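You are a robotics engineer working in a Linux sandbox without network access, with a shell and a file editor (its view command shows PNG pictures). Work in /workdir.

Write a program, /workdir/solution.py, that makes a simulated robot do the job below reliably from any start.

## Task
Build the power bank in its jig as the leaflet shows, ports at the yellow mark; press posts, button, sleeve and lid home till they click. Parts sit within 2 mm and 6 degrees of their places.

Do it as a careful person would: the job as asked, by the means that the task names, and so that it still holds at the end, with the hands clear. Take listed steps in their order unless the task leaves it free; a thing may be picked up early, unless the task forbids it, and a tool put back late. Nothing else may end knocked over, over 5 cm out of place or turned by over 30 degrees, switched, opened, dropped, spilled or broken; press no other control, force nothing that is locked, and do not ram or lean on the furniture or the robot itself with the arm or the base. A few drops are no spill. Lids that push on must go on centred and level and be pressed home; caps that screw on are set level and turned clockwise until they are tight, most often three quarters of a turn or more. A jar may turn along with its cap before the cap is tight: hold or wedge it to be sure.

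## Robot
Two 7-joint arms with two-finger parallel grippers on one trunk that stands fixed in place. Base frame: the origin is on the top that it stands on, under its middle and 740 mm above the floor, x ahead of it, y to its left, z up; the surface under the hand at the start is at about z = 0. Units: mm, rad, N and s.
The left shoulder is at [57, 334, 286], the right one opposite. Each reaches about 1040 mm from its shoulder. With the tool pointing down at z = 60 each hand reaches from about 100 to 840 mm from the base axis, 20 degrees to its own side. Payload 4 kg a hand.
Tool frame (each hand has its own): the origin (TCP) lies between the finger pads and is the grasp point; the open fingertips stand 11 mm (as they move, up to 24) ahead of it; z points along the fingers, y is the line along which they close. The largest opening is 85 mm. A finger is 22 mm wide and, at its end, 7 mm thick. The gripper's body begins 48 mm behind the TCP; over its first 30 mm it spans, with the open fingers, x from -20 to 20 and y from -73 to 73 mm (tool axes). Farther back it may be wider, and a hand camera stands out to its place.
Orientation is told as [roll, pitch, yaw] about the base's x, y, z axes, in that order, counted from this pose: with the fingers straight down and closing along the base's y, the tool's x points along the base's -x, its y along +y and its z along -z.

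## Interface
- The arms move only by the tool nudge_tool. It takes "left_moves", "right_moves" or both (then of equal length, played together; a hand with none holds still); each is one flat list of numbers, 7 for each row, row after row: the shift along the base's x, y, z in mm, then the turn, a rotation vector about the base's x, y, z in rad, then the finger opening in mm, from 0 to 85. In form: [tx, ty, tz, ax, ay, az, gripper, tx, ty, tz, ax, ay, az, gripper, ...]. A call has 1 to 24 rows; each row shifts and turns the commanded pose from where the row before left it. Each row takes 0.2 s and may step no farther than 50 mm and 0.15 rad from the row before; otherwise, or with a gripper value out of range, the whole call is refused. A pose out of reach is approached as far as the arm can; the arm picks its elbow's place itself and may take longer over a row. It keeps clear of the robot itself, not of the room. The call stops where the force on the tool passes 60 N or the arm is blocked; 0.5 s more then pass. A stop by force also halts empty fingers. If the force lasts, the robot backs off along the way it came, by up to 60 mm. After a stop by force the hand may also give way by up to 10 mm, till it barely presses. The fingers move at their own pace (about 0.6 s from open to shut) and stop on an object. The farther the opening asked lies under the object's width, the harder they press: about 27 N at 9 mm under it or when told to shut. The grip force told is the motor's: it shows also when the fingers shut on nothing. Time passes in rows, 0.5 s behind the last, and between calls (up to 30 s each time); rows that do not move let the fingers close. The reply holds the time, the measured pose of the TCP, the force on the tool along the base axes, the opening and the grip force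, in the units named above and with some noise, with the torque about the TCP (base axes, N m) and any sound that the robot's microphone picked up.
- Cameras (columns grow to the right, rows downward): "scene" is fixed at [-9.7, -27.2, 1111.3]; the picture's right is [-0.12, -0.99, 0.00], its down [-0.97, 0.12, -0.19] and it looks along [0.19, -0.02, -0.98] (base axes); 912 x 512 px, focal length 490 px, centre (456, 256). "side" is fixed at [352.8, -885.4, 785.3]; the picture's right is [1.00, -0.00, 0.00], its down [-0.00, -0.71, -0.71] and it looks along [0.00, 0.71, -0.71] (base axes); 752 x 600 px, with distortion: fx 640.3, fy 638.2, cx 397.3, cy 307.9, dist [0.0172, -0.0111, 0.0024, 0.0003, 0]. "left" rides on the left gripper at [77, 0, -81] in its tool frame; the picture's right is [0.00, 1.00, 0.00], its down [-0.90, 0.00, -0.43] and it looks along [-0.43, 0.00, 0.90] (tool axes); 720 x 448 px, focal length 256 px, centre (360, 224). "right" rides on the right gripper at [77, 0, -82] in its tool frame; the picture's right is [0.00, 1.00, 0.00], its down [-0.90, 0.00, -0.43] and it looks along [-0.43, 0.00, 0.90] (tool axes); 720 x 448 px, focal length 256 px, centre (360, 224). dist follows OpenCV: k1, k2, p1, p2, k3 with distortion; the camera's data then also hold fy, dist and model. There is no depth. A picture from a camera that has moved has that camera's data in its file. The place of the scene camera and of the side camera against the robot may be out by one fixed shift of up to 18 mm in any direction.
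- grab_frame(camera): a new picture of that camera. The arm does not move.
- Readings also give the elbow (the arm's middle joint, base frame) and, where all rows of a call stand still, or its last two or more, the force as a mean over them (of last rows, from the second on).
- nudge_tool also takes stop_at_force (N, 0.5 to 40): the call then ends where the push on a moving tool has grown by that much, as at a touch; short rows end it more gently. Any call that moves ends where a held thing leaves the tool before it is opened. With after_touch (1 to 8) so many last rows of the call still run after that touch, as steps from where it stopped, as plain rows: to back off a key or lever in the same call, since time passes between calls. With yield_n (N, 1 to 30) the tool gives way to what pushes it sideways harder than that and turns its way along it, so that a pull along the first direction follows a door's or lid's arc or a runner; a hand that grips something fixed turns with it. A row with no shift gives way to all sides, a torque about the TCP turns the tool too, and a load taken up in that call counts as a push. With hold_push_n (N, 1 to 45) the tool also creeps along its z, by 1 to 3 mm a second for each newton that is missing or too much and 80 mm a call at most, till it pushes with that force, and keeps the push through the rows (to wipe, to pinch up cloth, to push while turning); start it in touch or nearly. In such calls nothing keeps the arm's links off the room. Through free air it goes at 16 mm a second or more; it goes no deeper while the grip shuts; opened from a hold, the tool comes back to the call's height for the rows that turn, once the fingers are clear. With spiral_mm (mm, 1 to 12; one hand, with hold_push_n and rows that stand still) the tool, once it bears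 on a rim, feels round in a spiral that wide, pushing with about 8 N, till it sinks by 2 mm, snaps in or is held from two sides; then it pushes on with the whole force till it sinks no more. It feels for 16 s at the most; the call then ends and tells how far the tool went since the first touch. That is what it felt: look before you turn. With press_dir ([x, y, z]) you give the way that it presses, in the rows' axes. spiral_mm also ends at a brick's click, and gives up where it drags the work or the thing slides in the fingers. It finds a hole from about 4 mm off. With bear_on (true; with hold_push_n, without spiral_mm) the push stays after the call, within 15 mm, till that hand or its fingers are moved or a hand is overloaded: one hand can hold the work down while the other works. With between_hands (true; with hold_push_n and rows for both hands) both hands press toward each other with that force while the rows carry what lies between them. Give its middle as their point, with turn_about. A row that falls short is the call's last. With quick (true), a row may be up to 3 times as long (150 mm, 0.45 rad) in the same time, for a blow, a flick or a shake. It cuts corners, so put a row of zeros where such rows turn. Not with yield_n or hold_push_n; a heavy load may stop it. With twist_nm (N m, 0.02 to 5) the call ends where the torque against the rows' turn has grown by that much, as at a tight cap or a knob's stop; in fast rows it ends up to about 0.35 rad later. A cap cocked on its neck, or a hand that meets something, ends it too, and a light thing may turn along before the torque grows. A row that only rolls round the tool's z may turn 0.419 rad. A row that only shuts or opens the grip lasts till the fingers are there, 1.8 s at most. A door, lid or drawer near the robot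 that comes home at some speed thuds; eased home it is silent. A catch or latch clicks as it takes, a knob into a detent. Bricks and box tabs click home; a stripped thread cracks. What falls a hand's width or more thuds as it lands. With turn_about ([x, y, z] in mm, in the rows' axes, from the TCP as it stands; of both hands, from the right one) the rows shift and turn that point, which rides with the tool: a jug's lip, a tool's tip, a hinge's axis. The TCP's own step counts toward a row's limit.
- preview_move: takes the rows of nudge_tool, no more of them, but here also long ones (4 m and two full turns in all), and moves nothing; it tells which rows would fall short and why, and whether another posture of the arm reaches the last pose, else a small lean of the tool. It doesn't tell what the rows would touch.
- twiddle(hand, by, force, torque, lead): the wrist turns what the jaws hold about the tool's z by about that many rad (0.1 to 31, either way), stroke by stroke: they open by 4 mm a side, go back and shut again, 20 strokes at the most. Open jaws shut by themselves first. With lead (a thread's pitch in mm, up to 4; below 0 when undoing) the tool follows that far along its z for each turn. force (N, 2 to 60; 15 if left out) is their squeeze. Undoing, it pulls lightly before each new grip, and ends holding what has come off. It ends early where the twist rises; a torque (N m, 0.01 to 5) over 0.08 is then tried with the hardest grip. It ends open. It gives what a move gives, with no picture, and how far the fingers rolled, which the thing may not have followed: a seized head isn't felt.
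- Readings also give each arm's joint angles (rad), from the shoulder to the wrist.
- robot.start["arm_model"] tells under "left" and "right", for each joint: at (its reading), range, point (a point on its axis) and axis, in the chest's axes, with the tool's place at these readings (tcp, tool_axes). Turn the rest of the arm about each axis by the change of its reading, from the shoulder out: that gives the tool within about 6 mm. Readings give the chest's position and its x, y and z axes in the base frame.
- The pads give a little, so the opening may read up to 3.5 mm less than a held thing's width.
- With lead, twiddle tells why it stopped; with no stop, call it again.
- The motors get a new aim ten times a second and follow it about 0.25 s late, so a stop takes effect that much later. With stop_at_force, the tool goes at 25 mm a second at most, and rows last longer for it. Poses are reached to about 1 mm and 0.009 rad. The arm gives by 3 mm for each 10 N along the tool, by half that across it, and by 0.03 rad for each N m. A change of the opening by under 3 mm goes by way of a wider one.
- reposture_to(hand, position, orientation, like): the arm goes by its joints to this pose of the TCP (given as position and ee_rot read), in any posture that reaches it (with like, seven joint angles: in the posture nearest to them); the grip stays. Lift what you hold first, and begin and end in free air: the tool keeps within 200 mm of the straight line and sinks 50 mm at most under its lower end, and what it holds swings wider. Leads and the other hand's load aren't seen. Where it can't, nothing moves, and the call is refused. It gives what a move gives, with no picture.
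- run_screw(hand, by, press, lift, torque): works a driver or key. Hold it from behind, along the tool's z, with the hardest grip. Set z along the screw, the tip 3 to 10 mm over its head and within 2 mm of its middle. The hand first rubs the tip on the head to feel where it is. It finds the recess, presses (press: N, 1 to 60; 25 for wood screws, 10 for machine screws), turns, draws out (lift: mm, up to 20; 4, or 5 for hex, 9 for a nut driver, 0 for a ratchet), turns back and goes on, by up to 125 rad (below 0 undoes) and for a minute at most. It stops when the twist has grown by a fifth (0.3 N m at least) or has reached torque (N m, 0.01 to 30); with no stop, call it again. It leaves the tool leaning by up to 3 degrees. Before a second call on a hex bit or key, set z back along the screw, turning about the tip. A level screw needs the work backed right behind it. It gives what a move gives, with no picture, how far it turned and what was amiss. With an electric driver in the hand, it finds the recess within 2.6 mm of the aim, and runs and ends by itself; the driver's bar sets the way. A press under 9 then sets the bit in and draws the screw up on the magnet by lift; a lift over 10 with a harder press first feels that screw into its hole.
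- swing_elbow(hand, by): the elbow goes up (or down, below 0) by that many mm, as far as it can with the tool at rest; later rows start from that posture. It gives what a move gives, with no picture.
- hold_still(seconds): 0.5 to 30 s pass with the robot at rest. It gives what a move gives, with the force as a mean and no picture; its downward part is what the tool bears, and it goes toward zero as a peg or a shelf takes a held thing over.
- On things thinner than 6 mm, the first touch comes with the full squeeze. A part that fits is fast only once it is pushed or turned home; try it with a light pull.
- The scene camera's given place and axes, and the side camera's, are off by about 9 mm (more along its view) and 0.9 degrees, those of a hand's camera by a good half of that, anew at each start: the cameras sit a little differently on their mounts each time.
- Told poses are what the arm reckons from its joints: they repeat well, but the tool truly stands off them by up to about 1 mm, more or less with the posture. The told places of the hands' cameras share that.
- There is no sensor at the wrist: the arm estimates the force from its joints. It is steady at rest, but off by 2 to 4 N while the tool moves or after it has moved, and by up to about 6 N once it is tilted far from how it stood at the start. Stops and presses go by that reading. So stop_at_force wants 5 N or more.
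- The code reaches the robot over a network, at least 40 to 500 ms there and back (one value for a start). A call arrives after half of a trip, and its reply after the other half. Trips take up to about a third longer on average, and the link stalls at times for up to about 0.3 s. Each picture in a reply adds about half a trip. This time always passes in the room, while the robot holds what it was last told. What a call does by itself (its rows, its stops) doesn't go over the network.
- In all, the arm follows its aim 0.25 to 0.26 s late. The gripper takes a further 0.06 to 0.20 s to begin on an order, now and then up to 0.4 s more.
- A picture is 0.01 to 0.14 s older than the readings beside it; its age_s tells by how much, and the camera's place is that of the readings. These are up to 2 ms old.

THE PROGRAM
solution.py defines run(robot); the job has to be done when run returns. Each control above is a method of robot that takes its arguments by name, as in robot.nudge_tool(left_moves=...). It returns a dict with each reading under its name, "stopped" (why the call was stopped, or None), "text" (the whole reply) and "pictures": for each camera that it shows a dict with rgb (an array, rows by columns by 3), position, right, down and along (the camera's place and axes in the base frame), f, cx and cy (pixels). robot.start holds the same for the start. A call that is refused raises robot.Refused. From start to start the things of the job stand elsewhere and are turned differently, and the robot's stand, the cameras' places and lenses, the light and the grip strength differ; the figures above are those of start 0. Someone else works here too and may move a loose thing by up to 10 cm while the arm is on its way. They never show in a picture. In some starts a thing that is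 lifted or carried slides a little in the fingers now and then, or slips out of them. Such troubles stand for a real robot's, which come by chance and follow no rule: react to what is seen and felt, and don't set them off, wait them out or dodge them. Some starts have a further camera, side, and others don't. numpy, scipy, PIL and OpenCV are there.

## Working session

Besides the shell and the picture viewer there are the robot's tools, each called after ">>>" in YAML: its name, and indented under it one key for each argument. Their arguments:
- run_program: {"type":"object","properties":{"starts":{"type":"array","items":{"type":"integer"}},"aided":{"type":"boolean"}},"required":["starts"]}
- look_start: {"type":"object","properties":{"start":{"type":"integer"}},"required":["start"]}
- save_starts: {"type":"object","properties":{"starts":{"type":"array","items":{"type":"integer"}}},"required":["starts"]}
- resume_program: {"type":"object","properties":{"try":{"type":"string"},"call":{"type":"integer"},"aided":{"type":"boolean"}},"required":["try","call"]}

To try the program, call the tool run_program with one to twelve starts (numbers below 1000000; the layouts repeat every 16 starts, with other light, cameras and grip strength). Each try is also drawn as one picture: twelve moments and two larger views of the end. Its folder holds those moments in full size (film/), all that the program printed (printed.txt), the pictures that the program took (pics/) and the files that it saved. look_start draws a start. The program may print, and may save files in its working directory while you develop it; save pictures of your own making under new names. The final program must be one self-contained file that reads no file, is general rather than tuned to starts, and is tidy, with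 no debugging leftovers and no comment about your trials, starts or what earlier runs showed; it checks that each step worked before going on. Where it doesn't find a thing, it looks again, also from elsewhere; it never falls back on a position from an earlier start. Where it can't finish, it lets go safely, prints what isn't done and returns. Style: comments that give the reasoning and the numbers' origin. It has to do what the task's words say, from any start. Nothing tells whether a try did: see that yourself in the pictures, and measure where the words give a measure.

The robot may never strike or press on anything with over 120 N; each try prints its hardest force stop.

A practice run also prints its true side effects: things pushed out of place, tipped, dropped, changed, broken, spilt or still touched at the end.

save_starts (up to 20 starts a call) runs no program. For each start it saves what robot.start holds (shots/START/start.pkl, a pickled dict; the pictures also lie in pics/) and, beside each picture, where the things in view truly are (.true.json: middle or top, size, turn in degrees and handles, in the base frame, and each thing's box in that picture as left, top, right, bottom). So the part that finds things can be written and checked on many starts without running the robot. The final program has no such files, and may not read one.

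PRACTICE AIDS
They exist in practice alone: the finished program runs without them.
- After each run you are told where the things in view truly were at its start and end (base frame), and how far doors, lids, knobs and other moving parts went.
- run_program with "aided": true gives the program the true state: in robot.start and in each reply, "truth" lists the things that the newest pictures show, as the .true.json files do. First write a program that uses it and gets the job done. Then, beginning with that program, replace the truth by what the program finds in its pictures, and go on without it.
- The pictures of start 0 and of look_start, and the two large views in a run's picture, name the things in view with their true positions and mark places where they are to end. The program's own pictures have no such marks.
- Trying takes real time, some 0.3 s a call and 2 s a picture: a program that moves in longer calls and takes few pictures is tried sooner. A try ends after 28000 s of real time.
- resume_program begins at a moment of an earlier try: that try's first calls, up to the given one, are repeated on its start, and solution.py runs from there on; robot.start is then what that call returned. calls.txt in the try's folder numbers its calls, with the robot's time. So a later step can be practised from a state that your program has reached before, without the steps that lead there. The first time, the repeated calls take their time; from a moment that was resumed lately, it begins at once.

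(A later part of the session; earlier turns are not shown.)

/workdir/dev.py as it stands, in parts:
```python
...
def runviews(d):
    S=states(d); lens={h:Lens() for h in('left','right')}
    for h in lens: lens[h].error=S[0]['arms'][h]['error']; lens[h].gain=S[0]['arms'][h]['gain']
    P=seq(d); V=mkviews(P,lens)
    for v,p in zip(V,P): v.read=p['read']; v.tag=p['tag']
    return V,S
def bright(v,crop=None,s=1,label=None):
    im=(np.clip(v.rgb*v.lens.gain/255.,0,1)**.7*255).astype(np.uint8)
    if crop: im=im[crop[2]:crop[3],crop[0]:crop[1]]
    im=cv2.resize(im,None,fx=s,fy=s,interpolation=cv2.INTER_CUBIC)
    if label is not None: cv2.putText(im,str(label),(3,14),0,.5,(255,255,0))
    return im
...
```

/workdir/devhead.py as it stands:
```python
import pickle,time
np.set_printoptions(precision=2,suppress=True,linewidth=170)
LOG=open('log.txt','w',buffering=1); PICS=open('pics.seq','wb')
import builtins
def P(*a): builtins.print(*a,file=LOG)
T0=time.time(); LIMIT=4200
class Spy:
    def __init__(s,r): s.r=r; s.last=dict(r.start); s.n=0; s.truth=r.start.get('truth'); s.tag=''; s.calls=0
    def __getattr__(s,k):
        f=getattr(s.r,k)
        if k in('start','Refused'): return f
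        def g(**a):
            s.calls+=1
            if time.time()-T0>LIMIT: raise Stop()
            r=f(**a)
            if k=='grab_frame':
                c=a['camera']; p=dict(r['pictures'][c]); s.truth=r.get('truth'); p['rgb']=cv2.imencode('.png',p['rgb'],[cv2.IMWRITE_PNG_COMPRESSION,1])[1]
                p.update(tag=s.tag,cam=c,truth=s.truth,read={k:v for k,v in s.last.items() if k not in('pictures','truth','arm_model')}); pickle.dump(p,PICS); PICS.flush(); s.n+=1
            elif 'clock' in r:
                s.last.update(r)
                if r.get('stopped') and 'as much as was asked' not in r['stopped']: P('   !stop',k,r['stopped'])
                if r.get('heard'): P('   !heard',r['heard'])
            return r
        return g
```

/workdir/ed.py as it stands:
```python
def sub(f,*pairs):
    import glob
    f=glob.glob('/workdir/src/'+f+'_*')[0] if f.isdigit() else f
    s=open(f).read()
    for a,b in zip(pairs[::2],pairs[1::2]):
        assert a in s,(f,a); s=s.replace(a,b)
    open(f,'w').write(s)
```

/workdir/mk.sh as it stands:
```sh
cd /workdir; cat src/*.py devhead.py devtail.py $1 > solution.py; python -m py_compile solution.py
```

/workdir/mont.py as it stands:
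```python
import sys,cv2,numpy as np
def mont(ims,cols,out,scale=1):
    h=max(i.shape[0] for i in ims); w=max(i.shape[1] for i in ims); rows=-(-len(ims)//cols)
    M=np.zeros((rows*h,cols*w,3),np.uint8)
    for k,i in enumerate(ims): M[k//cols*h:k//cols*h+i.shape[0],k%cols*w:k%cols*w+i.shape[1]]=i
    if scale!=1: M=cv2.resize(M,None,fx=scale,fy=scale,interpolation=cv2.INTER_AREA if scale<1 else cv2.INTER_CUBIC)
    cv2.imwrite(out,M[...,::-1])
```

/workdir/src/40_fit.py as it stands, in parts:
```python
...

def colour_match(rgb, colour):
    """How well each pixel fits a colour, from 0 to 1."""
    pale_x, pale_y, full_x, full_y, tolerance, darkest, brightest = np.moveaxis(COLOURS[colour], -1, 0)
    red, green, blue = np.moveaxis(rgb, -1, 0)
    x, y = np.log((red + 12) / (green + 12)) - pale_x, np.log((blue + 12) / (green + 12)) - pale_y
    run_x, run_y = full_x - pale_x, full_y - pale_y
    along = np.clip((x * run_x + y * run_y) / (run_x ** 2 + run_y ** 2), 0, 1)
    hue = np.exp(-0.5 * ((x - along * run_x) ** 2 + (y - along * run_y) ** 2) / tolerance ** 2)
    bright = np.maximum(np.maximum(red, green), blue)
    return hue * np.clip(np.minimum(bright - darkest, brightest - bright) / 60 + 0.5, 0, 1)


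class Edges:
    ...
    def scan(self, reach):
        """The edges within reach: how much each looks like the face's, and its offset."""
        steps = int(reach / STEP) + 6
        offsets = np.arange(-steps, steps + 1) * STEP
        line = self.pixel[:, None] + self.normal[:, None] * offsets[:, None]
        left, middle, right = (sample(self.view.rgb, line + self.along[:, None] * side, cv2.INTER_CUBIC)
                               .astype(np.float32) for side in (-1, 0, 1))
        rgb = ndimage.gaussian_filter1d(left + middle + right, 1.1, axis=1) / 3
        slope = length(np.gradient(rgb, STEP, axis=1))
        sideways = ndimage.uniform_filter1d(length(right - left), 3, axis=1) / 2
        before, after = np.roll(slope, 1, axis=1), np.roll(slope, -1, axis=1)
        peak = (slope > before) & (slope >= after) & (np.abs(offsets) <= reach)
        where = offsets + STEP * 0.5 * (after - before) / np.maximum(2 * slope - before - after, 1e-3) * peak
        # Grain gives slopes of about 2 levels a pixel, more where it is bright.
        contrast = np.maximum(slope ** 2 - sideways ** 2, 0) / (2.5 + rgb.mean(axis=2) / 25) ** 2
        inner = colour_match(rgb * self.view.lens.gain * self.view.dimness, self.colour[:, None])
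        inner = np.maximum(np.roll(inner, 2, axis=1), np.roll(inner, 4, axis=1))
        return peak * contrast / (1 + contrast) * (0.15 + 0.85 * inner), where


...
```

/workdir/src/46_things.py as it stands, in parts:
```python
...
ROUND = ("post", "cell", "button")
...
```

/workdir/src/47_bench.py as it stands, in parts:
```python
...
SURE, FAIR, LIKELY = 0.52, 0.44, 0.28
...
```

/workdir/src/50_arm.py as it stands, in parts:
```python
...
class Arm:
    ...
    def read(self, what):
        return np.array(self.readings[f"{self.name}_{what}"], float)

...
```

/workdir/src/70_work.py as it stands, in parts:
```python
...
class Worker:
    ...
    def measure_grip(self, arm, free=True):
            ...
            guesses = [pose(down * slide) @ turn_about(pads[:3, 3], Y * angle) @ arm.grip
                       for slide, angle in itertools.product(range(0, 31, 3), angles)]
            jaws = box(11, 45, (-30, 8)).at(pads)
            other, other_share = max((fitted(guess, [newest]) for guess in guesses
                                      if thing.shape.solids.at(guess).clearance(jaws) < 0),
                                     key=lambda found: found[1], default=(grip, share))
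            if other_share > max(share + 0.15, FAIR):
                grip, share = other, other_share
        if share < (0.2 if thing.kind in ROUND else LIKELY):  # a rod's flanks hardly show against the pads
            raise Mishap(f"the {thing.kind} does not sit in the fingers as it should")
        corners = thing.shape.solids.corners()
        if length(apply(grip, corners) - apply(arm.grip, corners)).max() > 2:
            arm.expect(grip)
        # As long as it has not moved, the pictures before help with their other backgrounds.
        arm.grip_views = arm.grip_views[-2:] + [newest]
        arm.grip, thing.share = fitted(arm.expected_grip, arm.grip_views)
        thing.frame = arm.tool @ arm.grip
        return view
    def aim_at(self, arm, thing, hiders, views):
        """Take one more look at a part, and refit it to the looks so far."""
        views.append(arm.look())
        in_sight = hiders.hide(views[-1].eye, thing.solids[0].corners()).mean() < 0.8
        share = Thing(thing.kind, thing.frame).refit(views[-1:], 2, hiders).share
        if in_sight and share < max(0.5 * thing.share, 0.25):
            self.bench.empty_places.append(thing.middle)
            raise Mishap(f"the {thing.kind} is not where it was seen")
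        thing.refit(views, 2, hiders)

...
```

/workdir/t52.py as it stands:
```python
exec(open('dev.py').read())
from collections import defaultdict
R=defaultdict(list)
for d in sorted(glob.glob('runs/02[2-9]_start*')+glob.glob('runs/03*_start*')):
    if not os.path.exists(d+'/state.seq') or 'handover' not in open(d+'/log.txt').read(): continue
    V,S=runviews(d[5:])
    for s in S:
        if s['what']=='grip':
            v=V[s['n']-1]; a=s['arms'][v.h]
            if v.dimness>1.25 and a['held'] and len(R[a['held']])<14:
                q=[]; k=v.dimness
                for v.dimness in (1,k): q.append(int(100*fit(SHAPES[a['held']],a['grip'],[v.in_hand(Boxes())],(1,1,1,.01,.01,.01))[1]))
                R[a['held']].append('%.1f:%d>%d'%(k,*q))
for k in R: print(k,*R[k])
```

```bash
cd /workdir; cat > e1.py <<'E'
from ed import sub
sub('40','colour_match(rgb * self.view.lens.gain * self.view.dimness, self.colour[:, None])','colour_match(rgb * self.view.lens.gain, self.colour[:, None], self.view.dimness)',
'def colour_match(rgb, colour):','def colour_match(rgb, colour, dimness=1.0):','np.minimum(bright - darkest,','np.minimum(bright * dimness - darkest,')
sub('70','''        if share < (0.2 if thing.kind in ROUND else LIKELY):  # a rod's flanks hardly show against the pads
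''','''        # A rod's flanks hardly show against the pads, nor a dark part's edges in the shade.
        if share < (0.2 if thing.kind in ROUND else LIKELY) / view.dimness:
''','max(0.5 * thing.share, 0.25):','max(0.5 * thing.share, 0.25 / views[-1].dimness):')
E
python e1.py; python t52.py; cat drops2.py
```

```text
post 1.5:42>42 1.8:56>56 1.8:65>65 1.5:55>55 1.3:51>51 1.3:53>53 1.5:52>52 1.4:61>61 1.4:63>63 1.8:43>43 1.8:40>40 1.5:56>56 1.5:51>51 1.8:62>62
deep spacer 1.3:74>74 1.3:57>57 1.8:49>49 1.8:37>37 1.3:83>83 1.3:64>64 1.3:75>75 1.3:65>65 1.8:69>69 1.8:55>55 1.5:53>53 1.5:51>51 1.3:90>90 1.3:73>73
cell 1.8:75>75 1.5:59>59 1.3:71>71 1.3:74>74 1.4:79>79 1.4:75>75 1.4:79>79 1.4:75>75 1.5:74>74 1.5:78>78 1.5:73>73 1.4:83>83 1.4:75>75 1.5:81>81
sleeve 1.7:65>65 1.8:63>63 1.8:68>68 1.4:55>55 1.5:70>70 1.8:75>75 1.7:68>68
minus rail 1.8:90>90 1.8:68>68
foot 1.5:69>69 1.5:71>71 1.8:35>35 1.7:34>34 1.3:62>62 1.3:62>62
board 1.3:68>68 1.3:80>80
button 1.3:63>63 1.4:54>54 1.4:58>58 1.4:46>46 1.3:53>53
lid 1.8:33>46 1.8:73>80
shallow spacer 1.8:31>66 1.8:30>66 1.8:32>73
MAXREC=40; DROP={}
def _plan(s,st):
    if 'rng' not in DROP: DROP['rng']=np.random.default_rng(int(abs(sum(SPY.r.start['left_position'])*1000+SPY.r.start['pictures']['left']['f']*977)))
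    r=DROP['rng']; DROP['at']=str(r.choice(['lift','carry','carry','carry','stack'])) if r.random()<{'cell':.25,'post':.4,'button':.9,'board':.8}.get(st.kind,.5) else ''; DROP['m']=0
wrap(Builder,'do_step',_plan)
def _let(a,what):
    DROP['at']=''; P('  DROP',what,a.tool[:3,3].astype(int),'call',SPY.calls+2); a.set_opening(a.width+8); a.set_opening(0); raise Mishap('slipped out')
def _thr(s,a,st,place):
    r=DROP['rng']; goal=raised(shift(z=st.entry-st.seat)@s.bench.stack@place@inverse(a.grip),a.load_boxes())
    if DROP['at']=='lift':
        a.slide(shift(z=-r.uniform(0,70))@a.aim,stop_at_force=7); _let(a,'lift')
    if DROP['at'] in('carry','stack'):
        s.park(s.plan.other(a)); q=a.read('joint angles'); mid=a.posture(q+(r.uniform(.1,.95) if DROP['at']=='carry' else r.uniform(.96,1))*(a.joints_for(goal)-q))[0]
        if a.reaches(mid): s.go_over(a,mid)
        _let(a,DROP['at'])
wrap(Builder,'thread',_thr)
def _cap(s,*a):
    DROP['m']+=1
    if DROP['m']>5: raise Stop()
wrap(Builder,'recover',_cap)
```

```bash
cd /workdir; sed -i 's/LIMIT=4200/LIMIT=3600/' devhead.py; sed -i "s/DROP\['m'\]>5/DROP['m']>7/" drops2.py; sh mk.sh drops2.py
```

```text
(no output)
```

>>> run_program:
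  starts: [148,149,152,154,155,156,157,158,162,163]
  aided: true

```text
start 148: the program ran to its end; ended at 2664 s after 1357 calls; force stops 0; side effects: none; picture: runs/036_start148/film.png
truly, at the start (base frame, mm): case foot middle [291.0, 222.0, 13.0], turned -90.0 degrees; minus rail middle [357.0, 222.0, 17.0], turned -90.0 degrees; deep cell spacer middle [224.0, 217.0, 10.0], turned -95.0 degrees; shallow cell spacer middle [541.0, 309.0, 12.0], turned 118.0 degrees; plus rail middle [291.0, -222.0, 17.0], turned -90.0 degrees; charging board middle [263.0, -55.0, 14.0], turned -118.0 degrees; round cell middle [182.0, 207.0, 34.0], turned 87.0 degrees; round cell middle [438.0, 258.0, 42.0], turned 10.0 degrees; round cell middle [473.0, 195.0, 42.0], turned -169.0 degrees; round cell middle [574.0, -246.0, 34.0], turned 38.0 degrees; round cell middle [221.0, -315.0, 34.0], turned 127.0 degrees; round cell middle [446.0, -444.0, 34.0], turned -159.0 degrees; brass post middle [465.0, 352.0, 53.0], turned -90.0 degrees; brass post middle [465.0, -352.0, 53.0], turned -90.0 degrees; push button middle [190.0, 51.0, 5.0], turned -64.0 degrees; case sleeve middle [602.0, -375.0, 44.0], turned -91.0 degrees
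truly, at the end (base frame, mm): case foot middle [381.0, 0.0, 27.0], turned 90.0 degrees; minus rail middle [380.0, 1.0, 34.0], turned 90.0 degrees; deep cell spacer middle [381.0, 1.0, 46.0], turned -90.0 degrees; shallow cell spacer middle [541.0, 309.0, 12.0], turned 118.0 degrees; plus rail middle [291.0, -222.0, 17.0], turned -90.0 degrees; charging board middle [263.0, -55.0, 14.0], turned -118.0 degrees; round cell middle [182.0, 207.0, 34.0], turned 87.0 degrees; round cell middle [381.0, 55.0, 70.0], turned -65.0 degrees; round cell middle [382.0, 34.0, 70.0], turned 116.0 degrees; round cell middle [344.0, -141.0, 42.0], turned -138.0 degrees; round cell middle [221.0, -315.0, 34.0], turned 127.0 degrees; round cell middle [389.0, 0.0, 90.0], turned -65.0 degrees; brass post middle [381.0, 73.0, 69.0], turned 180.0 degrees; brass post middle [381.0, -73.0, 69.0], turned 43.0 degrees; push button middle [190.0, 51.0, 5.0], turned -64.0 degrees; case sleeve middle [602.0, -375.0, 44.0], turned -91.0 degrees

start 149: the program ran to its end; ended at 2157 s after 1160 calls; force stops 0; side effects: none; picture: runs/036_start149/film.png
truly, at the start (base frame, mm): case foot middle [195.0, 15.0, 5.0], turned 85.0 degrees; minus rail middle [357.0, 222.0, 17.0], turned -90.0 degrees; deep cell spacer middle [212.0, 235.0, 10.0], turned -106.0 degrees; shallow cell spacer middle [465.0, 141.0, 14.0], turned -89.0 degrees; plus rail middle [291.0, -222.0, 17.0], turned -90.0 degrees; charging board middle [254.0, -276.0, 14.0], turned -97.0 degrees; round cell middle [210.0, 362.0, 9.0], turned 80.0 degrees; round cell middle [628.0, 293.0, 34.0], turned -62.0 degrees; round cell middle [515.0, 290.0, 42.0], turned 82.0 degrees; round cell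 middle [452.0, -177.0, 42.0], turned 29.0 degrees; round cell middle [171.0, -292.0, 34.0], turned 55.0 degrees; round cell middle [405.0, -193.0, 42.0], turned 5.0 degrees; brass post middle [465.0, 352.0, 53.0], turned -90.0 degrees; brass post middle [465.0, -352.0, 53.0], turned -90.0 degrees; push button middle [290.0, 18.0, 13.0], turned -122.0 degrees; case sleeve middle [546.0, -310.0, 50.0], turned 61.0 degrees
truly, at the end (base frame, mm): case foot middle [381.0, 0.0, 27.0], turned 90.0 degrees; minus rail middle [381.0, 0.0, 34.0], turned 90.0 degrees; deep cell spacer middle [381.0, 0.0, 46.0], turned -90.0 degrees; shallow cell spacer middle [381.0, 1.0, 97.0], turned -90.0 degrees; plus rail middle [381.0, 1.0, 106.0], turned 90.0 degrees; charging board middle [381.0, 1.0, 114.0], turned -90.0 degrees; round cell middle [380.0, -55.0, 70.0], turned -12.0 degrees; round cell middle [380.0, -11.0, 70.0], turned -152.0 degrees; round cell middle [381.0, 33.0, 70.0], turned -10.0 degrees; round cell middle [381.0, 12.0, 70.0], turned 104.0 degrees; round cell middle [381.0, -33.0, 70.0], turned -59.0 degrees; round cell middle [381.0, 55.0, 70.0], turned 65.0 degrees; brass post middle [381.0, -73.0, 69.0], turned 126.0 degrees; brass post middle [381.0, 73.0, 69.0], turned 0.0 degrees; push button middle [380.0, -47.0, 117.0], turned -138.0 degrees; case sleeve middle [381.0, 0.0, 72.0], turned 90.0 degrees

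start 152: the program ran to its end; ended at 1807 s after 1092 calls; force stops 0; side effects: none; picture: runs/036_start152/film.png
truly, at the start (base frame, mm): case foot middle [208.0, 236.0, 10.0], turned 0.0 degrees; minus rail middle [357.0, 222.0, 17.0], turned -90.0 degrees; deep cell spacer middle [243.0, 8.0, 14.0], turned -90.0 degrees; shallow cell spacer middle [588.0, 323.0, 6.0], turned -102.0 degrees; plus rail middle [291.0, -222.0, 17.0], turned -90.0 degrees; charging board middle [315.0, -61.0, 14.0], turned -91.0 degrees; round cell middle [471.0, 259.0, 42.0], turned 118.0 degrees; round cell middle [299.0, 188.0, 42.0], turned 30.0 degrees; round cell middle [461.0, 63.0, 42.0], turned 51.0 degrees; round cell middle [424.0, -154.0, 42.0], turned -69.0 degrees; round cell middle [401.0, -232.0, 42.0], turned -103.0 degrees; round cell middle [138.0, -250.0, 34.0], turned -153.0 degrees; brass post middle [465.0, 352.0, 53.0], turned -90.0 degrees; brass post middle [465.0, -352.0, 53.0], turned -90.0 degrees; push button middle [568.0, -244.0, 5.0], turned -53.0 degrees; case sleeve middle [489.0, -222.0, 52.0], turned -90.0 degrees
truly, at the end (base frame, mm): case foot middle [380.0, 0.0, 27.0], turned 90.0 degrees; minus rail middle [380.0, -1.0, 34.0], turned -90.0 degrees; deep cell spacer middle [380.0, -1.0, 46.0], turned -90.0 degrees; shallow cell spacer middle [379.0, -1.0, 97.0], turned -90.0 degrees; plus rail middle [379.0, -1.0, 106.0], turned -90.0 degrees; charging board middle [379.0, 0.0, 114.0], turned -90.0 degrees; round cell middle [380.0, 54.0, 70.0], turned 20.0 degrees; round cell middle [379.0, -12.0, 70.0], turned -30.0 degrees; round cell middle [380.0, 10.0, 70.0], turned -9.0 degrees; round cell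 middle [380.0, -55.0, 70.0], turned -169.0 degrees; round cell middle [380.0, 32.0, 70.0], turned -27.0 degrees; round cell middle [379.0, -34.0, 70.0], turned 76.0 degrees; brass post middle [380.0, 73.0, 69.0], turned -76.0 degrees; brass post middle [380.0, -73.0, 69.0], turned 169.0 degrees; push button middle [380.0, -48.0, 117.0], turned -72.0 degrees; case sleeve middle [380.0, 0.0, 72.0], turned -90.0 degrees

start 154: the program ran to its end; ended at 1700 s after 892 calls; force stops 0; side effects: none; picture: runs/036_start154/film.png
truly, at the start (base frame, mm): case foot middle [141.0, 60.0, 5.0], turned 85.0 degrees; minus rail middle [307.0, 122.0, 17.0], turned -90.0 degrees; deep cell spacer middle [373.0, 122.0, 18.0], turned -90.0 degrees; shallow cell spacer middle [520.0, 170.0, 11.0], turned -8.0 degrees; plus rail middle [241.0, -322.0, 17.0], turned -90.0 degrees; charging board middle [392.0, -503.0, 6.0], turned 177.0 degrees; round cell middle [155.0, 209.0, 34.0], turned -104.0 degrees; round cell middle [461.0, 330.0, 34.0], turned -87.0 degrees; round cell middle [583.0, 233.0, 34.0], turned 30.0 degrees; round cell middle [118.0, -176.0, 34.0], turned -121.0 degrees; round cell middle [391.0, -198.0, 42.0], turned -176.0 degrees; round cell middle [321.0, -232.0, 42.0], turned 99.0 degrees; brass post middle [415.0, 252.0, 53.0], turned -90.0 degrees; brass post middle [415.0, -452.0, 53.0], turned -90.0 degrees; push button middle [267.0, -55.0, 13.0], turned 81.0 degrees; case sleeve middle [439.0, -322.0, 52.0], turned -90.0 degrees
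truly, at the end (base frame, mm): case foot middle [330.0, -100.0, 27.0], turned 90.0 degrees; minus rail middle [330.0, -100.0, 34.0], turned 90.0 degrees; deep cell spacer middle [330.0, -99.0, 46.0], turned 90.0 degrees; shallow cell spacer middle [507.0, 126.0, 13.0], turned -16.0 degrees; plus rail middle [241.0, -322.0, 17.0], turned -90.0 degrees; charging board middle [392.0, -503.0, 6.0], turned 177.0 degrees; round cell middle [329.0, -132.0, 70.0], turned 31.0 degrees; round cell middle [330.0, -67.0, 70.0], turned -162.0 degrees; round cell middle [330.0, -89.0, 70.0], turned -44.0 degrees; round cell middle [330.0, -155.0, 70.0], turned 171.0 degrees; round cell middle [330.0, -45.0, 70.0], turned -116.0 degrees; round cell middle [330.0, -110.0, 70.0], turned 159.0 degrees; brass post middle [330.0, -173.0, 69.0], turned 169.0 degrees; brass post middle [330.0, -27.0, 69.0], turned 15.0 degrees; push button middle [267.0, -55.0, 13.0], turned 81.0 degrees; case sleeve middle [170.0, -21.0, 44.0], turned -90.0 degrees

start 155: the program ran to its end; ended at 2205 s after 1182 calls; force stops 0; side effects: none; picture: runs/036_start155/film.png
truly, at the start (base frame, mm): case foot middle [191.0, 272.0, 13.0], turned -90.0 degrees; minus rail middle [257.0, 272.0, 17.0], turned -90.0 degrees; deep cell spacer middle [377.0, 152.0, 18.0], turned 98.0 degrees; shallow cell spacer middle [84.0, 113.0, 6.0], turned -95.0 degrees; plus rail middle [191.0, -172.0, 17.0], turned -90.0 degrees; charging board middle [257.0, -172.0, 21.0], turned -90.0 degrees; round cell middle [399.0, 330.0, 42.0], turned -110.0 degrees; round cell middle [418.0, 404.0, 42.0], turned 100.0 degrees; round cell middle [321.0, 197.0, 42.0], turned -157.0 degrees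; round cell middle [120.0, -129.0, 34.0], turned -135.0 degrees; round cell middle [89.0, -234.0, 34.0], turned -150.0 degrees; round cell middle [394.0, -401.0, 34.0], turned -69.0 degrees; brass post middle [365.0, 402.0, 53.0], turned -90.0 degrees; brass post middle [365.0, -302.0, 53.0], turned -90.0 degrees; push button middle [180.0, -8.0, 13.0], turned 89.0 degrees; case sleeve middle [389.0, -172.0, 52.0], turned -90.0 degrees
truly, at the end (base frame, mm): case foot middle [281.0, 49.0, 27.0], turned 90.0 degrees; minus rail middle [281.0, 50.0, 34.0], turned 90.0 degrees; deep cell spacer middle [281.0, 49.0, 46.0], turned 90.0 degrees; shallow cell spacer middle [281.0, 49.0, 97.0], turned -90.0 degrees; plus rail middle [281.0, 49.0, 106.0], turned 90.0 degrees; charging board middle [280.0, 49.0, 114.0], turned -90.0 degrees; round cell middle [281.0, 104.0, 70.0], turned 160.0 degrees; round cell middle [281.0, 82.0, 70.0], turned -5.0 degrees; round cell middle [281.0, 39.0, 70.0], turned 143.0 degrees; round cell middle [281.0, 16.0, 70.0], turned -180.0 degrees; round cell middle [281.0, -5.0, 70.0], turned -135.0 degrees; round cell middle [281.0, 61.0, 70.0], turned 36.0 degrees; brass post middle [281.0, 122.0, 69.0], turned 164.0 degrees; brass post middle [281.0, -24.0, 69.0], turned 124.0 degrees; push button middle [280.0, 1.0, 117.0], turned 84.0 degrees; case sleeve middle [281.0, 49.0, 72.0], turned -90.0 degrees

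start 156: the program ran to its end; ended at 1656 s after 748 calls; force stops 0; side effects: none; picture: runs/036_start156/film.png
truly, at the start (base frame, mm): case foot middle [213.0, 288.0, 13.0], turned 47.0 degrees; minus rail middle [307.0, 272.0, 17.0], turned -90.0 degrees; deep cell spacer middle [202.0, 49.0, 18.0], turned -31.0 degrees; shallow cell spacer middle [578.0, 358.0, 6.0], turned -136.0 degrees; plus rail middle [241.0, -172.0, 17.0], turned -90.0 degrees; charging board middle [161.0, -139.0, 11.0], turned -52.0 degrees; round cell middle [171.0, 165.0, 34.0], turned -31.0 degrees; round cell middle [240.0, 133.0, 42.0], turned 77.0 degrees; round cell middle [396.0, 297.0, 42.0], turned -13.0 degrees; round cell middle [244.0, -367.0, 34.0], turned 103.0 degrees; round cell middle [291.0, -103.0, 42.0], turned 11.0 degrees; round cell middle [410.0, -27.0, 42.0], turned 16.0 degrees; brass post middle [415.0, 402.0, 53.0], turned -90.0 degrees; brass post middle [415.0, -302.0, 53.0], turned -90.0 degrees; push button middle [454.0, -124.0, 13.0], turned 147.0 degrees; case sleeve middle [549.0, -307.0, 44.0], turned 79.0 degrees
truly, at the end (base frame, mm): case foot middle [330.0, 50.0, 27.0], turned -90.0 degrees; minus rail middle [330.0, 51.0, 34.0], turned -90.0 degrees; deep cell spacer middle [329.0, 50.0, 46.0], turned -90.0 degrees; shallow cell spacer middle [578.0, 358.0, 6.0], turned -136.0 degrees; plus rail middle [241.0, -172.0, 17.0], turned -90.0 degrees; charging board middle [160.0, -139.0, 11.0], turned -52.0 degrees; round cell middle [-83.0, 60.0, 9.0], turned -1.0 degrees; round cell middle [329.0, 61.0, 70.0], turned 93.0 degrees; round cell middle [329.0, 18.0, 70.0], turned -57.0 degrees; round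 cell middle [329.0, 39.0, 70.0], turned -151.0 degrees; round cell middle [329.0, 105.0, 70.0], turned 57.0 degrees; round cell middle [329.0, 84.0, 70.0], turned 61.0 degrees; brass post middle [330.0, 123.0, 69.0], turned 164.0 degrees; brass post middle [330.0, -23.0, 69.0], turned -146.0 degrees; push button middle [454.0, -124.0, 13.0], turned 147.0 degrees; case sleeve middle [549.0, -307.0, 44.0], turned 79.0 degrees

start 157: the program ran to its end; ended at 1911 s after 1069 calls; force stops 0; side effects: none; picture: runs/036_start157/film.png
truly, at the start (base frame, mm): case foot middle [242.0, 335.0, 12.0], turned -21.0 degrees; minus rail middle [357.0, 222.0, 17.0], turned -90.0 degrees; deep cell spacer middle [204.0, -8.0, 10.0], turned -99.0 degrees; shallow cell spacer middle [489.0, 222.0, 14.0], turned -90.0 degrees; plus rail middle [291.0, -222.0, 17.0], turned -90.0 degrees; charging board middle [234.0, -322.0, 6.0], turned -92.0 degrees; round cell middle [448.0, 202.0, 42.0], turned 53.0 degrees; round cell middle [208.0, 241.0, 34.0], turned 45.0 degrees; round cell middle [630.0, 289.0, 34.0], turned 114.0 degrees; round cell middle [458.0, -85.0, 42.0], turned -10.0 degrees; round cell middle [212.0, -211.0, 34.0], turned -37.0 degrees; round cell middle [301.0, -440.0, 34.0], turned 102.0 degrees; brass post middle [465.0, 352.0, 53.0], turned -90.0 degrees; brass post middle [465.0, -352.0, 53.0], turned -90.0 degrees; push button middle [339.0, -234.0, 13.0], turned 162.0 degrees; case sleeve middle [569.0, -300.0, 49.0], turned 50.0 degrees
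truly, at the end (base frame, mm): case foot middle [381.0, 1.0, 27.0], turned -90.0 degrees; minus rail middle [381.0, 1.0, 34.0], turned -90.0 degrees; deep cell spacer middle [381.0, 1.0, 46.0], turned -90.0 degrees; shallow cell spacer middle [381.0, 0.0, 97.0], turned -90.0 degrees; plus rail middle [381.0, 0.0, 106.0], turned -90.0 degrees; charging board middle [381.0, 1.0, 114.0], turned -90.0 degrees; round cell middle [381.0, 55.0, 70.0], turned -21.0 degrees; round cell middle [381.0, -33.0, 70.0], turned 88.0 degrees; round cell middle [381.0, 11.0, 70.0], turned 24.0 degrees; round cell middle [382.0, 33.0, 70.0], turned 50.0 degrees; round cell middle [381.0, -55.0, 70.0], turned 169.0 degrees; round cell middle [381.0, -11.0, 70.0], turned -127.0 degrees; brass post middle [381.0, 74.0, 69.0], turned 180.0 degrees; brass post middle [381.0, -72.0, 69.0], turned 0.0 degrees; push button middle [381.0, -47.0, 117.0], turned 12.0 degrees; case sleeve middle [381.0, 1.0, 72.0], turned -90.0 degrees

start 158: the program ran to its end; ended at 2346 s after 1170 calls; force stops 0; side effects: none; picture: runs/036_start158/film.png
truly, at the start (base frame, mm): case foot middle [179.0, 249.0, 10.0], turned -117.0 degrees; minus rail middle [307.0, 272.0, 17.0], turned -90.0 degrees; deep cell spacer middle [373.0, 272.0, 18.0], turned -90.0 degrees; shallow cell spacer middle [439.0, 272.0, 14.0], turned -90.0 degrees; plus rail middle [241.0, -172.0, 17.0], turned -90.0 degrees; charging board middle [449.0, 38.0, 14.0], turned 92.0 degrees; round cell middle [584.0, 350.0, 34.0], turned 132.0 degrees; round cell middle [187.0, 396.0, 34.0], turned 66.0 degrees; round cell middle [241.0, 101.0, 42.0], turned 57.0 degrees; round cell middle [360.0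, -254.0, 42.0], turned -150.0 degrees; round cell middle [467.0, -293.0, 42.0], turned 160.0 degrees; round cell middle [231.0, -365.0, 34.0], turned -100.0 degrees; brass post middle [415.0, 402.0, 53.0], turned -90.0 degrees; brass post middle [415.0, -302.0, 53.0], turned -90.0 degrees; push button middle [468.0, -27.0, 13.0], turned -82.0 degrees; case sleeve middle [532.0, -232.0, 49.0], turned 174.0 degrees
truly, at the end (base frame, mm): case foot middle [331.0, 50.0, 27.0], turned -90.0 degrees; minus rail middle [331.0, 50.0, 34.0], turned -90.0 degrees; deep cell spacer middle [331.0, 49.0, 46.0], turned -90.0 degrees; shallow cell spacer middle [331.0, 49.0, 97.0], turned -90.0 degrees; plus rail middle [331.0, 49.0, 106.0], turned -90.0 degrees; charging board middle [330.0, 50.0, 114.0], turned -90.0 degrees; round cell middle [330.0, 105.0, 70.0], turned 33.0 degrees; round cell middle [332.0, 16.0, 70.0], turned -39.0 degrees; round cell middle [331.0, 61.0, 70.0], turned -3.0 degrees; round cell middle [331.0, 83.0, 70.0], turned -75.0 degrees; round cell middle [331.0, -6.0, 70.0], turned -33.0 degrees; round cell middle [331.0, 38.0, 70.0], turned -174.0 degrees; brass post middle [330.0, 123.0, 69.0], turned 165.0 degrees; brass post middle [331.0, -23.0, 69.0], turned 0.0 degrees; push button middle [330.0, 2.0, 117.0], turned 58.0 degrees; case sleeve middle [485.0, -94.0, 47.0], turned -90.0 degrees

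start 162: the program ran to its end; ended at 2354 s after 1288 calls; force stops 0; side effects: none; picture: runs/036_start162/film.png
truly, at the start (base frame, mm): case foot middle [241.0, 272.0, 13.0], turned -90.0 degrees; minus rail middle [307.0, 272.0, 17.0], turned -90.0 degrees; deep cell spacer middle [454.0, 458.0, 12.0], turned -177.0 degrees; shallow cell spacer middle [439.0, 272.0, 14.0], turned -90.0 degrees; plus rail middle [241.0, -172.0, 17.0], turned -90.0 degrees; charging board middle [183.0, -81.0, 11.0], turned -100.0 degrees; round cell middle [224.0, 427.0, 42.0], turned 125.0 degrees; round cell middle [172.0, 234.0, 34.0], turned -70.0 degrees; round cell middle [207.0, 385.0, 42.0], turned 120.0 degrees; round cell middle [412.0, -360.0, 34.0], turned -171.0 degrees; round cell middle [333.0, -111.0, 42.0], turned 58.0 degrees; round cell middle [449.0, -261.0, 42.0], turned -173.0 degrees; brass post middle [415.0, 402.0, 53.0], turned -90.0 degrees; brass post middle [415.0, -302.0, 53.0], turned -90.0 degrees; push button middle [224.0, 111.0, 13.0], turned 72.0 degrees; case sleeve middle [454.0, -43.0, 52.0], turned 96.0 degrees
truly, at the end (base frame, mm): case foot middle [331.0, 51.0, 27.0], turned -90.0 degrees; minus rail middle [331.0, 50.0, 34.0], turned -90.0 degrees; deep cell spacer middle [331.0, 50.0, 46.0], turned 90.0 degrees; shallow cell spacer middle [331.0, 50.0, 97.0], turned -90.0 degrees; plus rail middle [330.0, 51.0, 106.0], turned -90.0 degrees; charging board middle [330.0, 51.0, 114.0], turned -90.0 degrees; round cell middle [331.0, 39.0, 70.0], turned 6.0 degrees; round cell middle [331.0, 17.0, 70.0], turned -115.0 degrees; round cell middle [331.0, -4.0, 70.0], turned 12.0 degrees; round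 cell middle [331.0, 83.0, 70.0], turned -81.0 degrees; round cell middle [330.0, 106.0, 70.0], turned 103.0 degrees; round cell middle [331.0, 61.0, 70.0], turned -98.0 degrees; brass post middle [331.0, -22.0, 69.0], turned -106.0 degrees; brass post middle [331.0, 124.0, 69.0], turned 0.0 degrees; push button middle [330.0, 3.0, 117.0], turned 70.0 degrees; case sleeve middle [331.0, 51.0, 72.0], turned 90.0 degrees

start 163: the program ran to its end; ended at 1254 s after 780 calls; force stops 0; side effects: bank board is still touched; picture: runs/036_start163/film.png
truly, at the start (base frame, mm): case foot middle [291.0, 222.0, 13.0], turned -90.0 degrees; minus rail middle [357.0, 222.0, 17.0], turned -90.0 degrees; deep cell spacer middle [423.0, 222.0, 18.0], turned -90.0 degrees; shallow cell spacer middle [489.0, 222.0, 14.0], turned -90.0 degrees; plus rail middle [291.0, -222.0, 17.0], turned -90.0 degrees; charging board middle [281.0, -424.0, 6.0], turned -22.0 degrees; round cell middle [205.0, 155.0, 34.0], turned -170.0 degrees; round cell middle [502.0, 75.0, 42.0], turned 176.0 degrees; round cell middle [646.0, 300.0, 34.0], turned 169.0 degrees; round cell middle [199.0, -332.0, 34.0], turned 171.0 degrees; round cell middle [424.0, -419.0, 34.0], turned 4.0 degrees; round cell middle [501.0, -364.0, 42.0], turned 83.0 degrees; brass post middle [465.0, 352.0, 53.0], turned -90.0 degrees; brass post middle [465.0, -352.0, 53.0], turned -90.0 degrees; push button middle [318.0, -117.0, 13.0], turned -135.0 degrees; case sleeve middle [185.0, -26.0, 15.0], turned 80.0 degrees
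truly, at the end (base frame, mm): case foot middle [381.0, 1.0, 27.0], turned -90.0 degrees; minus rail middle [381.0, 0.0, 34.0], turned -90.0 degrees; deep cell spacer middle [381.0, 0.0, 46.0], turned -90.0 degrees; shallow cell spacer middle [381.0, 0.0, 97.0], turned -90.0 degrees; plus rail middle [381.0, 0.0, 106.0], turned -90.0 degrees; charging board middle [246.0, 148.0, 233.0], turned -28.0 degrees; round cell middle [381.0, -33.0, 70.0], turned -155.0 degrees; round cell middle [381.0, 11.0, 70.0], turned 116.0 degrees; round cell middle [381.0, -11.0, 70.0], turned 24.0 degrees; round cell middle [381.0, -55.0, 70.0], turned 72.0 degrees; round cell middle [381.0, 55.0, 70.0], turned 108.0 degrees; round cell middle [381.0, 33.0, 70.0], turned 173.0 degrees; brass post middle [381.0, 74.0, 69.0], turned 180.0 degrees; brass post middle [381.0, -72.0, 69.0], turned 44.0 degrees; push button middle [318.0, -117.0, 13.0], turned -135.0 degrees; case sleeve middle [185.0, -26.0, 15.0], turned 80.0 degrees
```

```bash
cd /workdir; for d in runs/036_start*; do echo "#### $d drops $(grep -c DROP $d/log.txt) $(tail -2 $d/log.txt | tr '\n' ' ')"; done; for s in 148 154 156 158 163; do echo "######## $s"; tac runs/036_start$s/log.txt | sed '/^== /q' | tac | grep -vE "  stack|heard thud|recover call|on stack None" | cut -c1-150 | head -48; done
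```

```text
#### runs/036_start148 drops 5 STOPPED end t=2664 real=3073 cpu=654 
#### runs/036_start149 drops 7 >> The power bank is built. end t=2156 real=2170 cpu=240 
#### runs/036_start152 drops 9 >> The power bank is built. end t=1807 real=1855 cpu=224 
#### runs/036_start154 drops 6 STOPPED end t=1699 real=2333 cpu=690 
#### runs/036_start155 drops 7 >> The power bank is built. end t=2204 real=2456 cpu=359 
#### runs/036_start156 drops 5 STOPPED end t=1655 real=2043 cpu=425 
#### runs/036_start157 drops 4 >> The power bank is built. end t=1911 real=1869 cpu=219 
#### runs/036_start158 drops 10 STOPPED end t=2345 real=2452 cpu=395 
#### runs/036_start162 drops 9 >> The power bank is built. end t=2353 real=2400 cpu=234 
#### runs/036_start163 drops 6 STOPPED end t=1253 real=1374 cpu=183 
######## 148
== cell -11  t=950 call=517 pic=132
 pick right [ 447 -445   33] c2.1 g0.0 o14 q0.72
  aim #132 [-0.8 0.5 -0.2|0 -1 0] q0.77 truth 446 -444 z-22-45 y-159 t0
  aim #133 [0.1 -0.2 0.2|0 0 0] q0.73 truth 446 -444 z-22-45 y-159 t0
  side cell [ 0 70] up 1.0 
  grip #134 [0.1 0.1 -0.0|0 5 0] q0.74 w18.0  [ 1.3  0.7 -0.9]
  DROP stack [390   0 195] call 536
>> cell: slipped out
  on stack (array([386.39,   3.18,  89.89]), np.float64(0.6662869686260492))
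 pick right [ 575 -246   33] c2.0 g0.0 o14 q0.71
  aim #140 [-0.9 -0.2 1.1|0 0 0] q0.78 truth 574 -246 z-22-45 y38 t0
  aim #141 [0.2 -0.0 0.0|-1 0 0] q0.75 truth 574 -246 z-22-45 y38 t0
  side cell [ 0 70] up 1.0 
  grip #142 [0.0 -0.1 0.5|-5 3 0] q0.75 w18.4  [ 0.5 -1.1 -1.2]
 SET DOWN call 566
 pick right [ 345 -140   41] c1.7 g0.0 o14 q0.75
  aim #143 [1.2 -0.4 -0.1|-1 -1 0] q0.85 truth 345 -140 z-14-53 y-142 t0
  aim #144 [0.3 0.0 0.5|-1 -3 0] q0.82 truth 345 -140 z-14-53 y-142 t0
  side cell [ 0 63] up 1.0 
  grip #145 [0.1 0.3 -0.6|2 6 0] q0.77 w18.0  [ 0.9  0.5 -0.3]
 SET DOWN call 587
 pick right [ 345 -140   41] c1.7 g0.0 o14 q0.77
  aim #146 [-0.1 0.3 1.1|-2 0 0] q0.87 truth 343 -140 z-14-53 y-142 t0
  aim #147 [0.2 -0.1 0.2|-2 -1 0] q0.82 truth 343 -140 z-14-53 y-142 t0
  side cell [ 0 59] up 1.0 
  grip #148 [0.0 0.3 0.1|3 3 0] q0.73 w18.0  [ 1.6  0.5 -0.9]
 SET DOWN call 608
 pick right [ 345 -140   41] c1.7 g0.0 o14 q0.73
  aim #149 [-0.3 -0.4 0.8|-2 -1 0] q0.85 truth 343 -140 z-14-53 y-142 t0
  aim #150 [0.2 -0.1 0.4|-1 -1 0] q0.82 truth 343 -140 z-14-53 y-142 t0
  side cell [ 0 55] up 1.0 
  grip #151 [0.0 0.5 0.2|-1 4 0] q0.74 w18.0  [ 1.2  0.7 -0.6]
 SET DOWN call 629
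 pick right [ 345 -140   41] c1.7 g0.0 o14 q0.74
  aim #152 [-0.4 0.6 0.5|-1 0 0] q0.86 truth 343 -139 z-14-53 y-142 t0
  aim #153 [0.0 0.0 0.1|-1 0 0] q0.81 truth 343 -139 z-14-53 y-142 t0
  side cell [ 0 53] up 1.0 
  grip #154 [0.2 0.2 -0.2|2 6 0] q0.75 w18.0  [ 0.5  0.4 -0.3]
 SET DOWN call 650
 pick right [ 345 -140   41] c1.7 g0.0 o14 q0.75
  aim #155 [-0.6 -0.7 0.9|-2 0 0] q0.87 truth 343 -141 z-14-53 y-142 t0
  aim #156 [0.2 -0.0 0.8|-1 0 0] q0.80 truth 343 -141 z-14-53 y-142 t0
  side cell [ 0 57] up 1.0 
  grip #157 [-0.1 0.3 0.3|1 2 0] q0.73 w18.0  [ 1.5  0.9 -0.8]
 SET DOWN call 671
>> cell: found no grip to place the cell with
 pick right [ 345 -140   41] c1.7 g0.0 o14 q0.73
  aim #158 [-0.2 -0.5 0.6|-2 -1 0] q0.87 truth 343 -140 z-14-53 y-142 t0
######## 154
== shallow spacer 0  t=1156 call=656 pic=159
 pick left [520 170  11] c3.7 g1.0 o9 q0.75
  aim #159 [0.4 1.8 -0.8|126 -17 -6] q0.80 truth 520 170 z-22-0 y-8 t4
  aim #160 [-0.1 -1.2 1.2|-50 5 2] q0.79 truth 520 170 z-22-0 y-8 t4
  side shallow spacer [-859  649] up 1.0 
  grip #161 [-0.7 -0.0 -0.1|0 5 0] q0.72 w24.0  [-0.1  0.  -0.3]
  DROP carry [505 128 166] call 675
>> shallow spacer: slipped out
  search 51s, effort 1, missing {'shallow spacer': 1}
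  side lid [  33  847  489  857 -121  857   33  847] up 1.0 
  side plus rail [  0 680] up 1.0 
  side board [-45 316   0 316   0 316 -45 316] up 1.0 
  search 36s, effort 0, missing {'shallow spacer': 1, 'button': 1}
  side lid [  34  915  511  917 -216  917   34  915] up 1.0 
  side plus rail [  0 555] up 1.0 
  side board [-21 356   0 356   0 356 -21 356] up 1.0 
  search 158s, effort 1, missing {'shallow spacer': 1}
  side lid [  23  974  441  979 -252  979   23  974] up 1.0 
  side plus rail [  0 530] up 1.0 
  side board [ 11 414   0 414   0 414  11 414] up 1.0 
  side shallow spacer [-105  -40] up 0.5 
  found shallow spacer [500 -76   8] [-0.    0.89  0.45] q0.42 truth 507 126 z-19-0 y-16 t3
  search 164s, effort 2, missing {}
survey 6 of 6 [330.23 -99.18  22.  ] pics 245 [('shallow spacer', [500, -76, 8], 0.42)]
  CLEAR ('sleeve', array([ 439, -321,   51])) 9s call 855
  aim #245 [0.3 0.1 -0.2|0 -3 1] q0.74 truth 439 -322 z-14-74 y-90 t0
  aim #246 [0.7 0.1 0.3|1 -6 0] q0.74 truth 439 -322 z-14-74 y-90 t0
  grip #247 [0.2 0.1 -0.2|0 1 1] q0.71 w30.0  [ 0.1 -0.1  0. ]
 SET DOWN call 870
  SHOVE right [486  21  32] [0.99 0.   0.12] [ 0.12  0.   -0.99] [   0 -279    0] call 876
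  feel: left 12.7 [486.5  21.7  45. ] [2.4 0.9 1. ]
>> shallow spacer: the shallow spacer lay where no grasp had room
  search 50s, effort 1, missing {'shallow spacer': 1}
STOPPED
end t=1699 real=2333 cpu=690
######## 156
== cell 55  t=1307 call=619 pic=156
  side shallow spacer [-1658  1539] up 1.0 
  side plus rail [  0 737] up 1.0 
  side lid [ -106   923 -1165   929 -1556   929  -106   923] up 1.0 
  side board [-75 133 -43 133 -30 133 -75 133] up 1.0 
  search 30s, effort 0, missing {'cell': 1}
  side shallow spacer [-1699  1592] up 1.0 
  side plus rail [  0 752] up 1.0 
  side lid [ -124   992 -1349   995 -1666   995  -124   992] up 1.0 
  side board [-128   91  -81   91  -63   91 -128   91] up 1.0 
  side cell [0 0] up -0.0 
  found cell [-58  60  21] [-0.    1.   -0.02] q0.46 truth -81 60 z-26-0 y-1 t90
  search 128s, effort 1, missing {}
survey 7 of 7 [329.44  50.16  22.  ] pics 208 []
  SHOVE right [-23  80  39] [ 0.94 -0.33  0.  ] [-0.16 -0.45 -0.88] [-47  16   0] call 731
>> cell: the cell lay where no grasp had room
  search 30s, effort 1, missing {'cell': 1}
STOPPED
end t=1655 real=2043 cpu=425
######## 158
== sleeve 0  t=2298 call=1134 pic=287
 pick right [ 531 -231   48] c2.2 g0.0 o13 q0.63
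  aim #287 [0.3 -0.4 0.1|-4 -5 -1] q0.74 truth 532 -233 z-22-76 y174 t3
  aim #288 [-0.2 -0.2 0.3|0 3 2] q0.77 truth 532 -233 z-22-76 y174 t3
  grip #289 [0.3 -0.0 -0.0|0 0 -2] q0.74 w29.9  [ 0.  -0.5 -0. ]
>> sleeve: no free way for the right hand
  grip #290 [-0.1 0.0 0.0|0 0 0] q0.74 w29.9  [ 0.  -0.5 -0.2]
>> sleeve: no free way for the right hand
  grip #291 [0.0 0.0 -0.0|0 0 0] q0.75 w29.9  [ 0.  -0.5 -0.1]
  DROP carry [ 483 -109  219] call 1157
>> sleeve: slipped out
  search 76s, effort 1, missing {'sleeve': 1}
STOPPED
end t=2345 real=2452 cpu=395
######## 163
== board 0  t=1026 call=677 pic=172
 pick right [ 280 -424    5] c3.9 g1.0 o14 q0.65
  aim #172 [0.1 0.0 0.3|33 -9 6] q0.65 truth 281 -424 z-22--9 y-22 t0
  aim #173 [0.2 0.2 0.1|23 -21 -3] q0.70 truth 281 -424 z-22--9 y-22 t0
  side board [ -2 182   0 182   0 182  -2 182] up 1.0 
  grip #174 [-0.3 0.0 0.0|2 -1 -3] q0.67 w6.8  [-0.9  0.3 -0.6]
  DROP stack [388   5 165] call 696
>> board: slipped out
  side board [-175 -169  -22 -169 -175  -22   -9  -22] up -0.6 TURNED
  found board [425 -21  14] [ 0.    0.77 -0.64] q0.74 truth 426 -21 z-21-6 y-94 t130
  search 20s, effort 1, missing {}
  SHOVE left [436  75  37] [ 0. -1.  0.] [-0. -0. -1.] [  0 -49   0] call 710
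>> board: the board lay where no grasp had room
  side board [-167 -188  -35 -167 -188  -35   -1  -35] up -0.6 TURNED
  found board [422 -66  14] [-0.    0.77 -0.64] q0.72 truth 424 -66 z-21-6 y-95 t130
  search 19s, effort 1, missing {}
 pick left [422 -66  14] c6.2 g3.8 o14 q0.72
  aim #185 [0.1 1.2 0.7|-5 -36 -13] q0.56 truth 424 -66 z-21-6 y-95 t130
  aim #186 [-0.1 -0.7 -0.0|-12 18 0] q0.63 truth 424 -66 z-21-6 y-95 t130
  side board [-24  20 -22  20 -29  20 -24  20] up -0.7 
>> board: the board does not sit in the fingers as it should
>> board: the board does not sit in the fingers as it should
>> board: the board does not sit in the fingers as it should
 SET DOWN call 750
 pick left [345 180  19] c3.2 g1.5 o14 q0.63
  aim #190 [1.6 -4.0 -1.2|55 4 -27] q0.61 truth 346 178 z-18-9 y1 t109
  aim #191 [-0.8 -1.9 -1.2|18 1 36] q0.65 truth 346 178 z-18-9 y1 t109
  side board [-40  16 -43  16 -59  16 -40  16] up -0.1 
  GRIP #192 [9.5 -0.2 19.0|3 356 9] q0.54 w1.4 searched [ 9.3  0.5 21. ]
 handover [286 157 238] [-0.43 -0.82 -0.37] call 771
>> board: the board does not sit in the fingers as it should
>> board: the board does not sit in the fingers as it should
>> board: the board does not sit in the fingers as it should
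STOPPED
end t=1253 real=1374 cpu=183
```

```bash
cd /workdir; cat > t53.py <<'E'
exec(open('dev.py').read())
ims=[]
for d,ns in(('036_start154',(162,163,166)),('036_start158',(292,293,296)),('036_start163',(186,187,191,192,193,194))):
    V,S=runviews(d); ims+=[bright(V[n],label=f'{d} {n}') for n in ns if n<len(V)]
mont(ims,3,'/tmp/a.png',.85)
E
python t53.py
```

```text
(no output)
```

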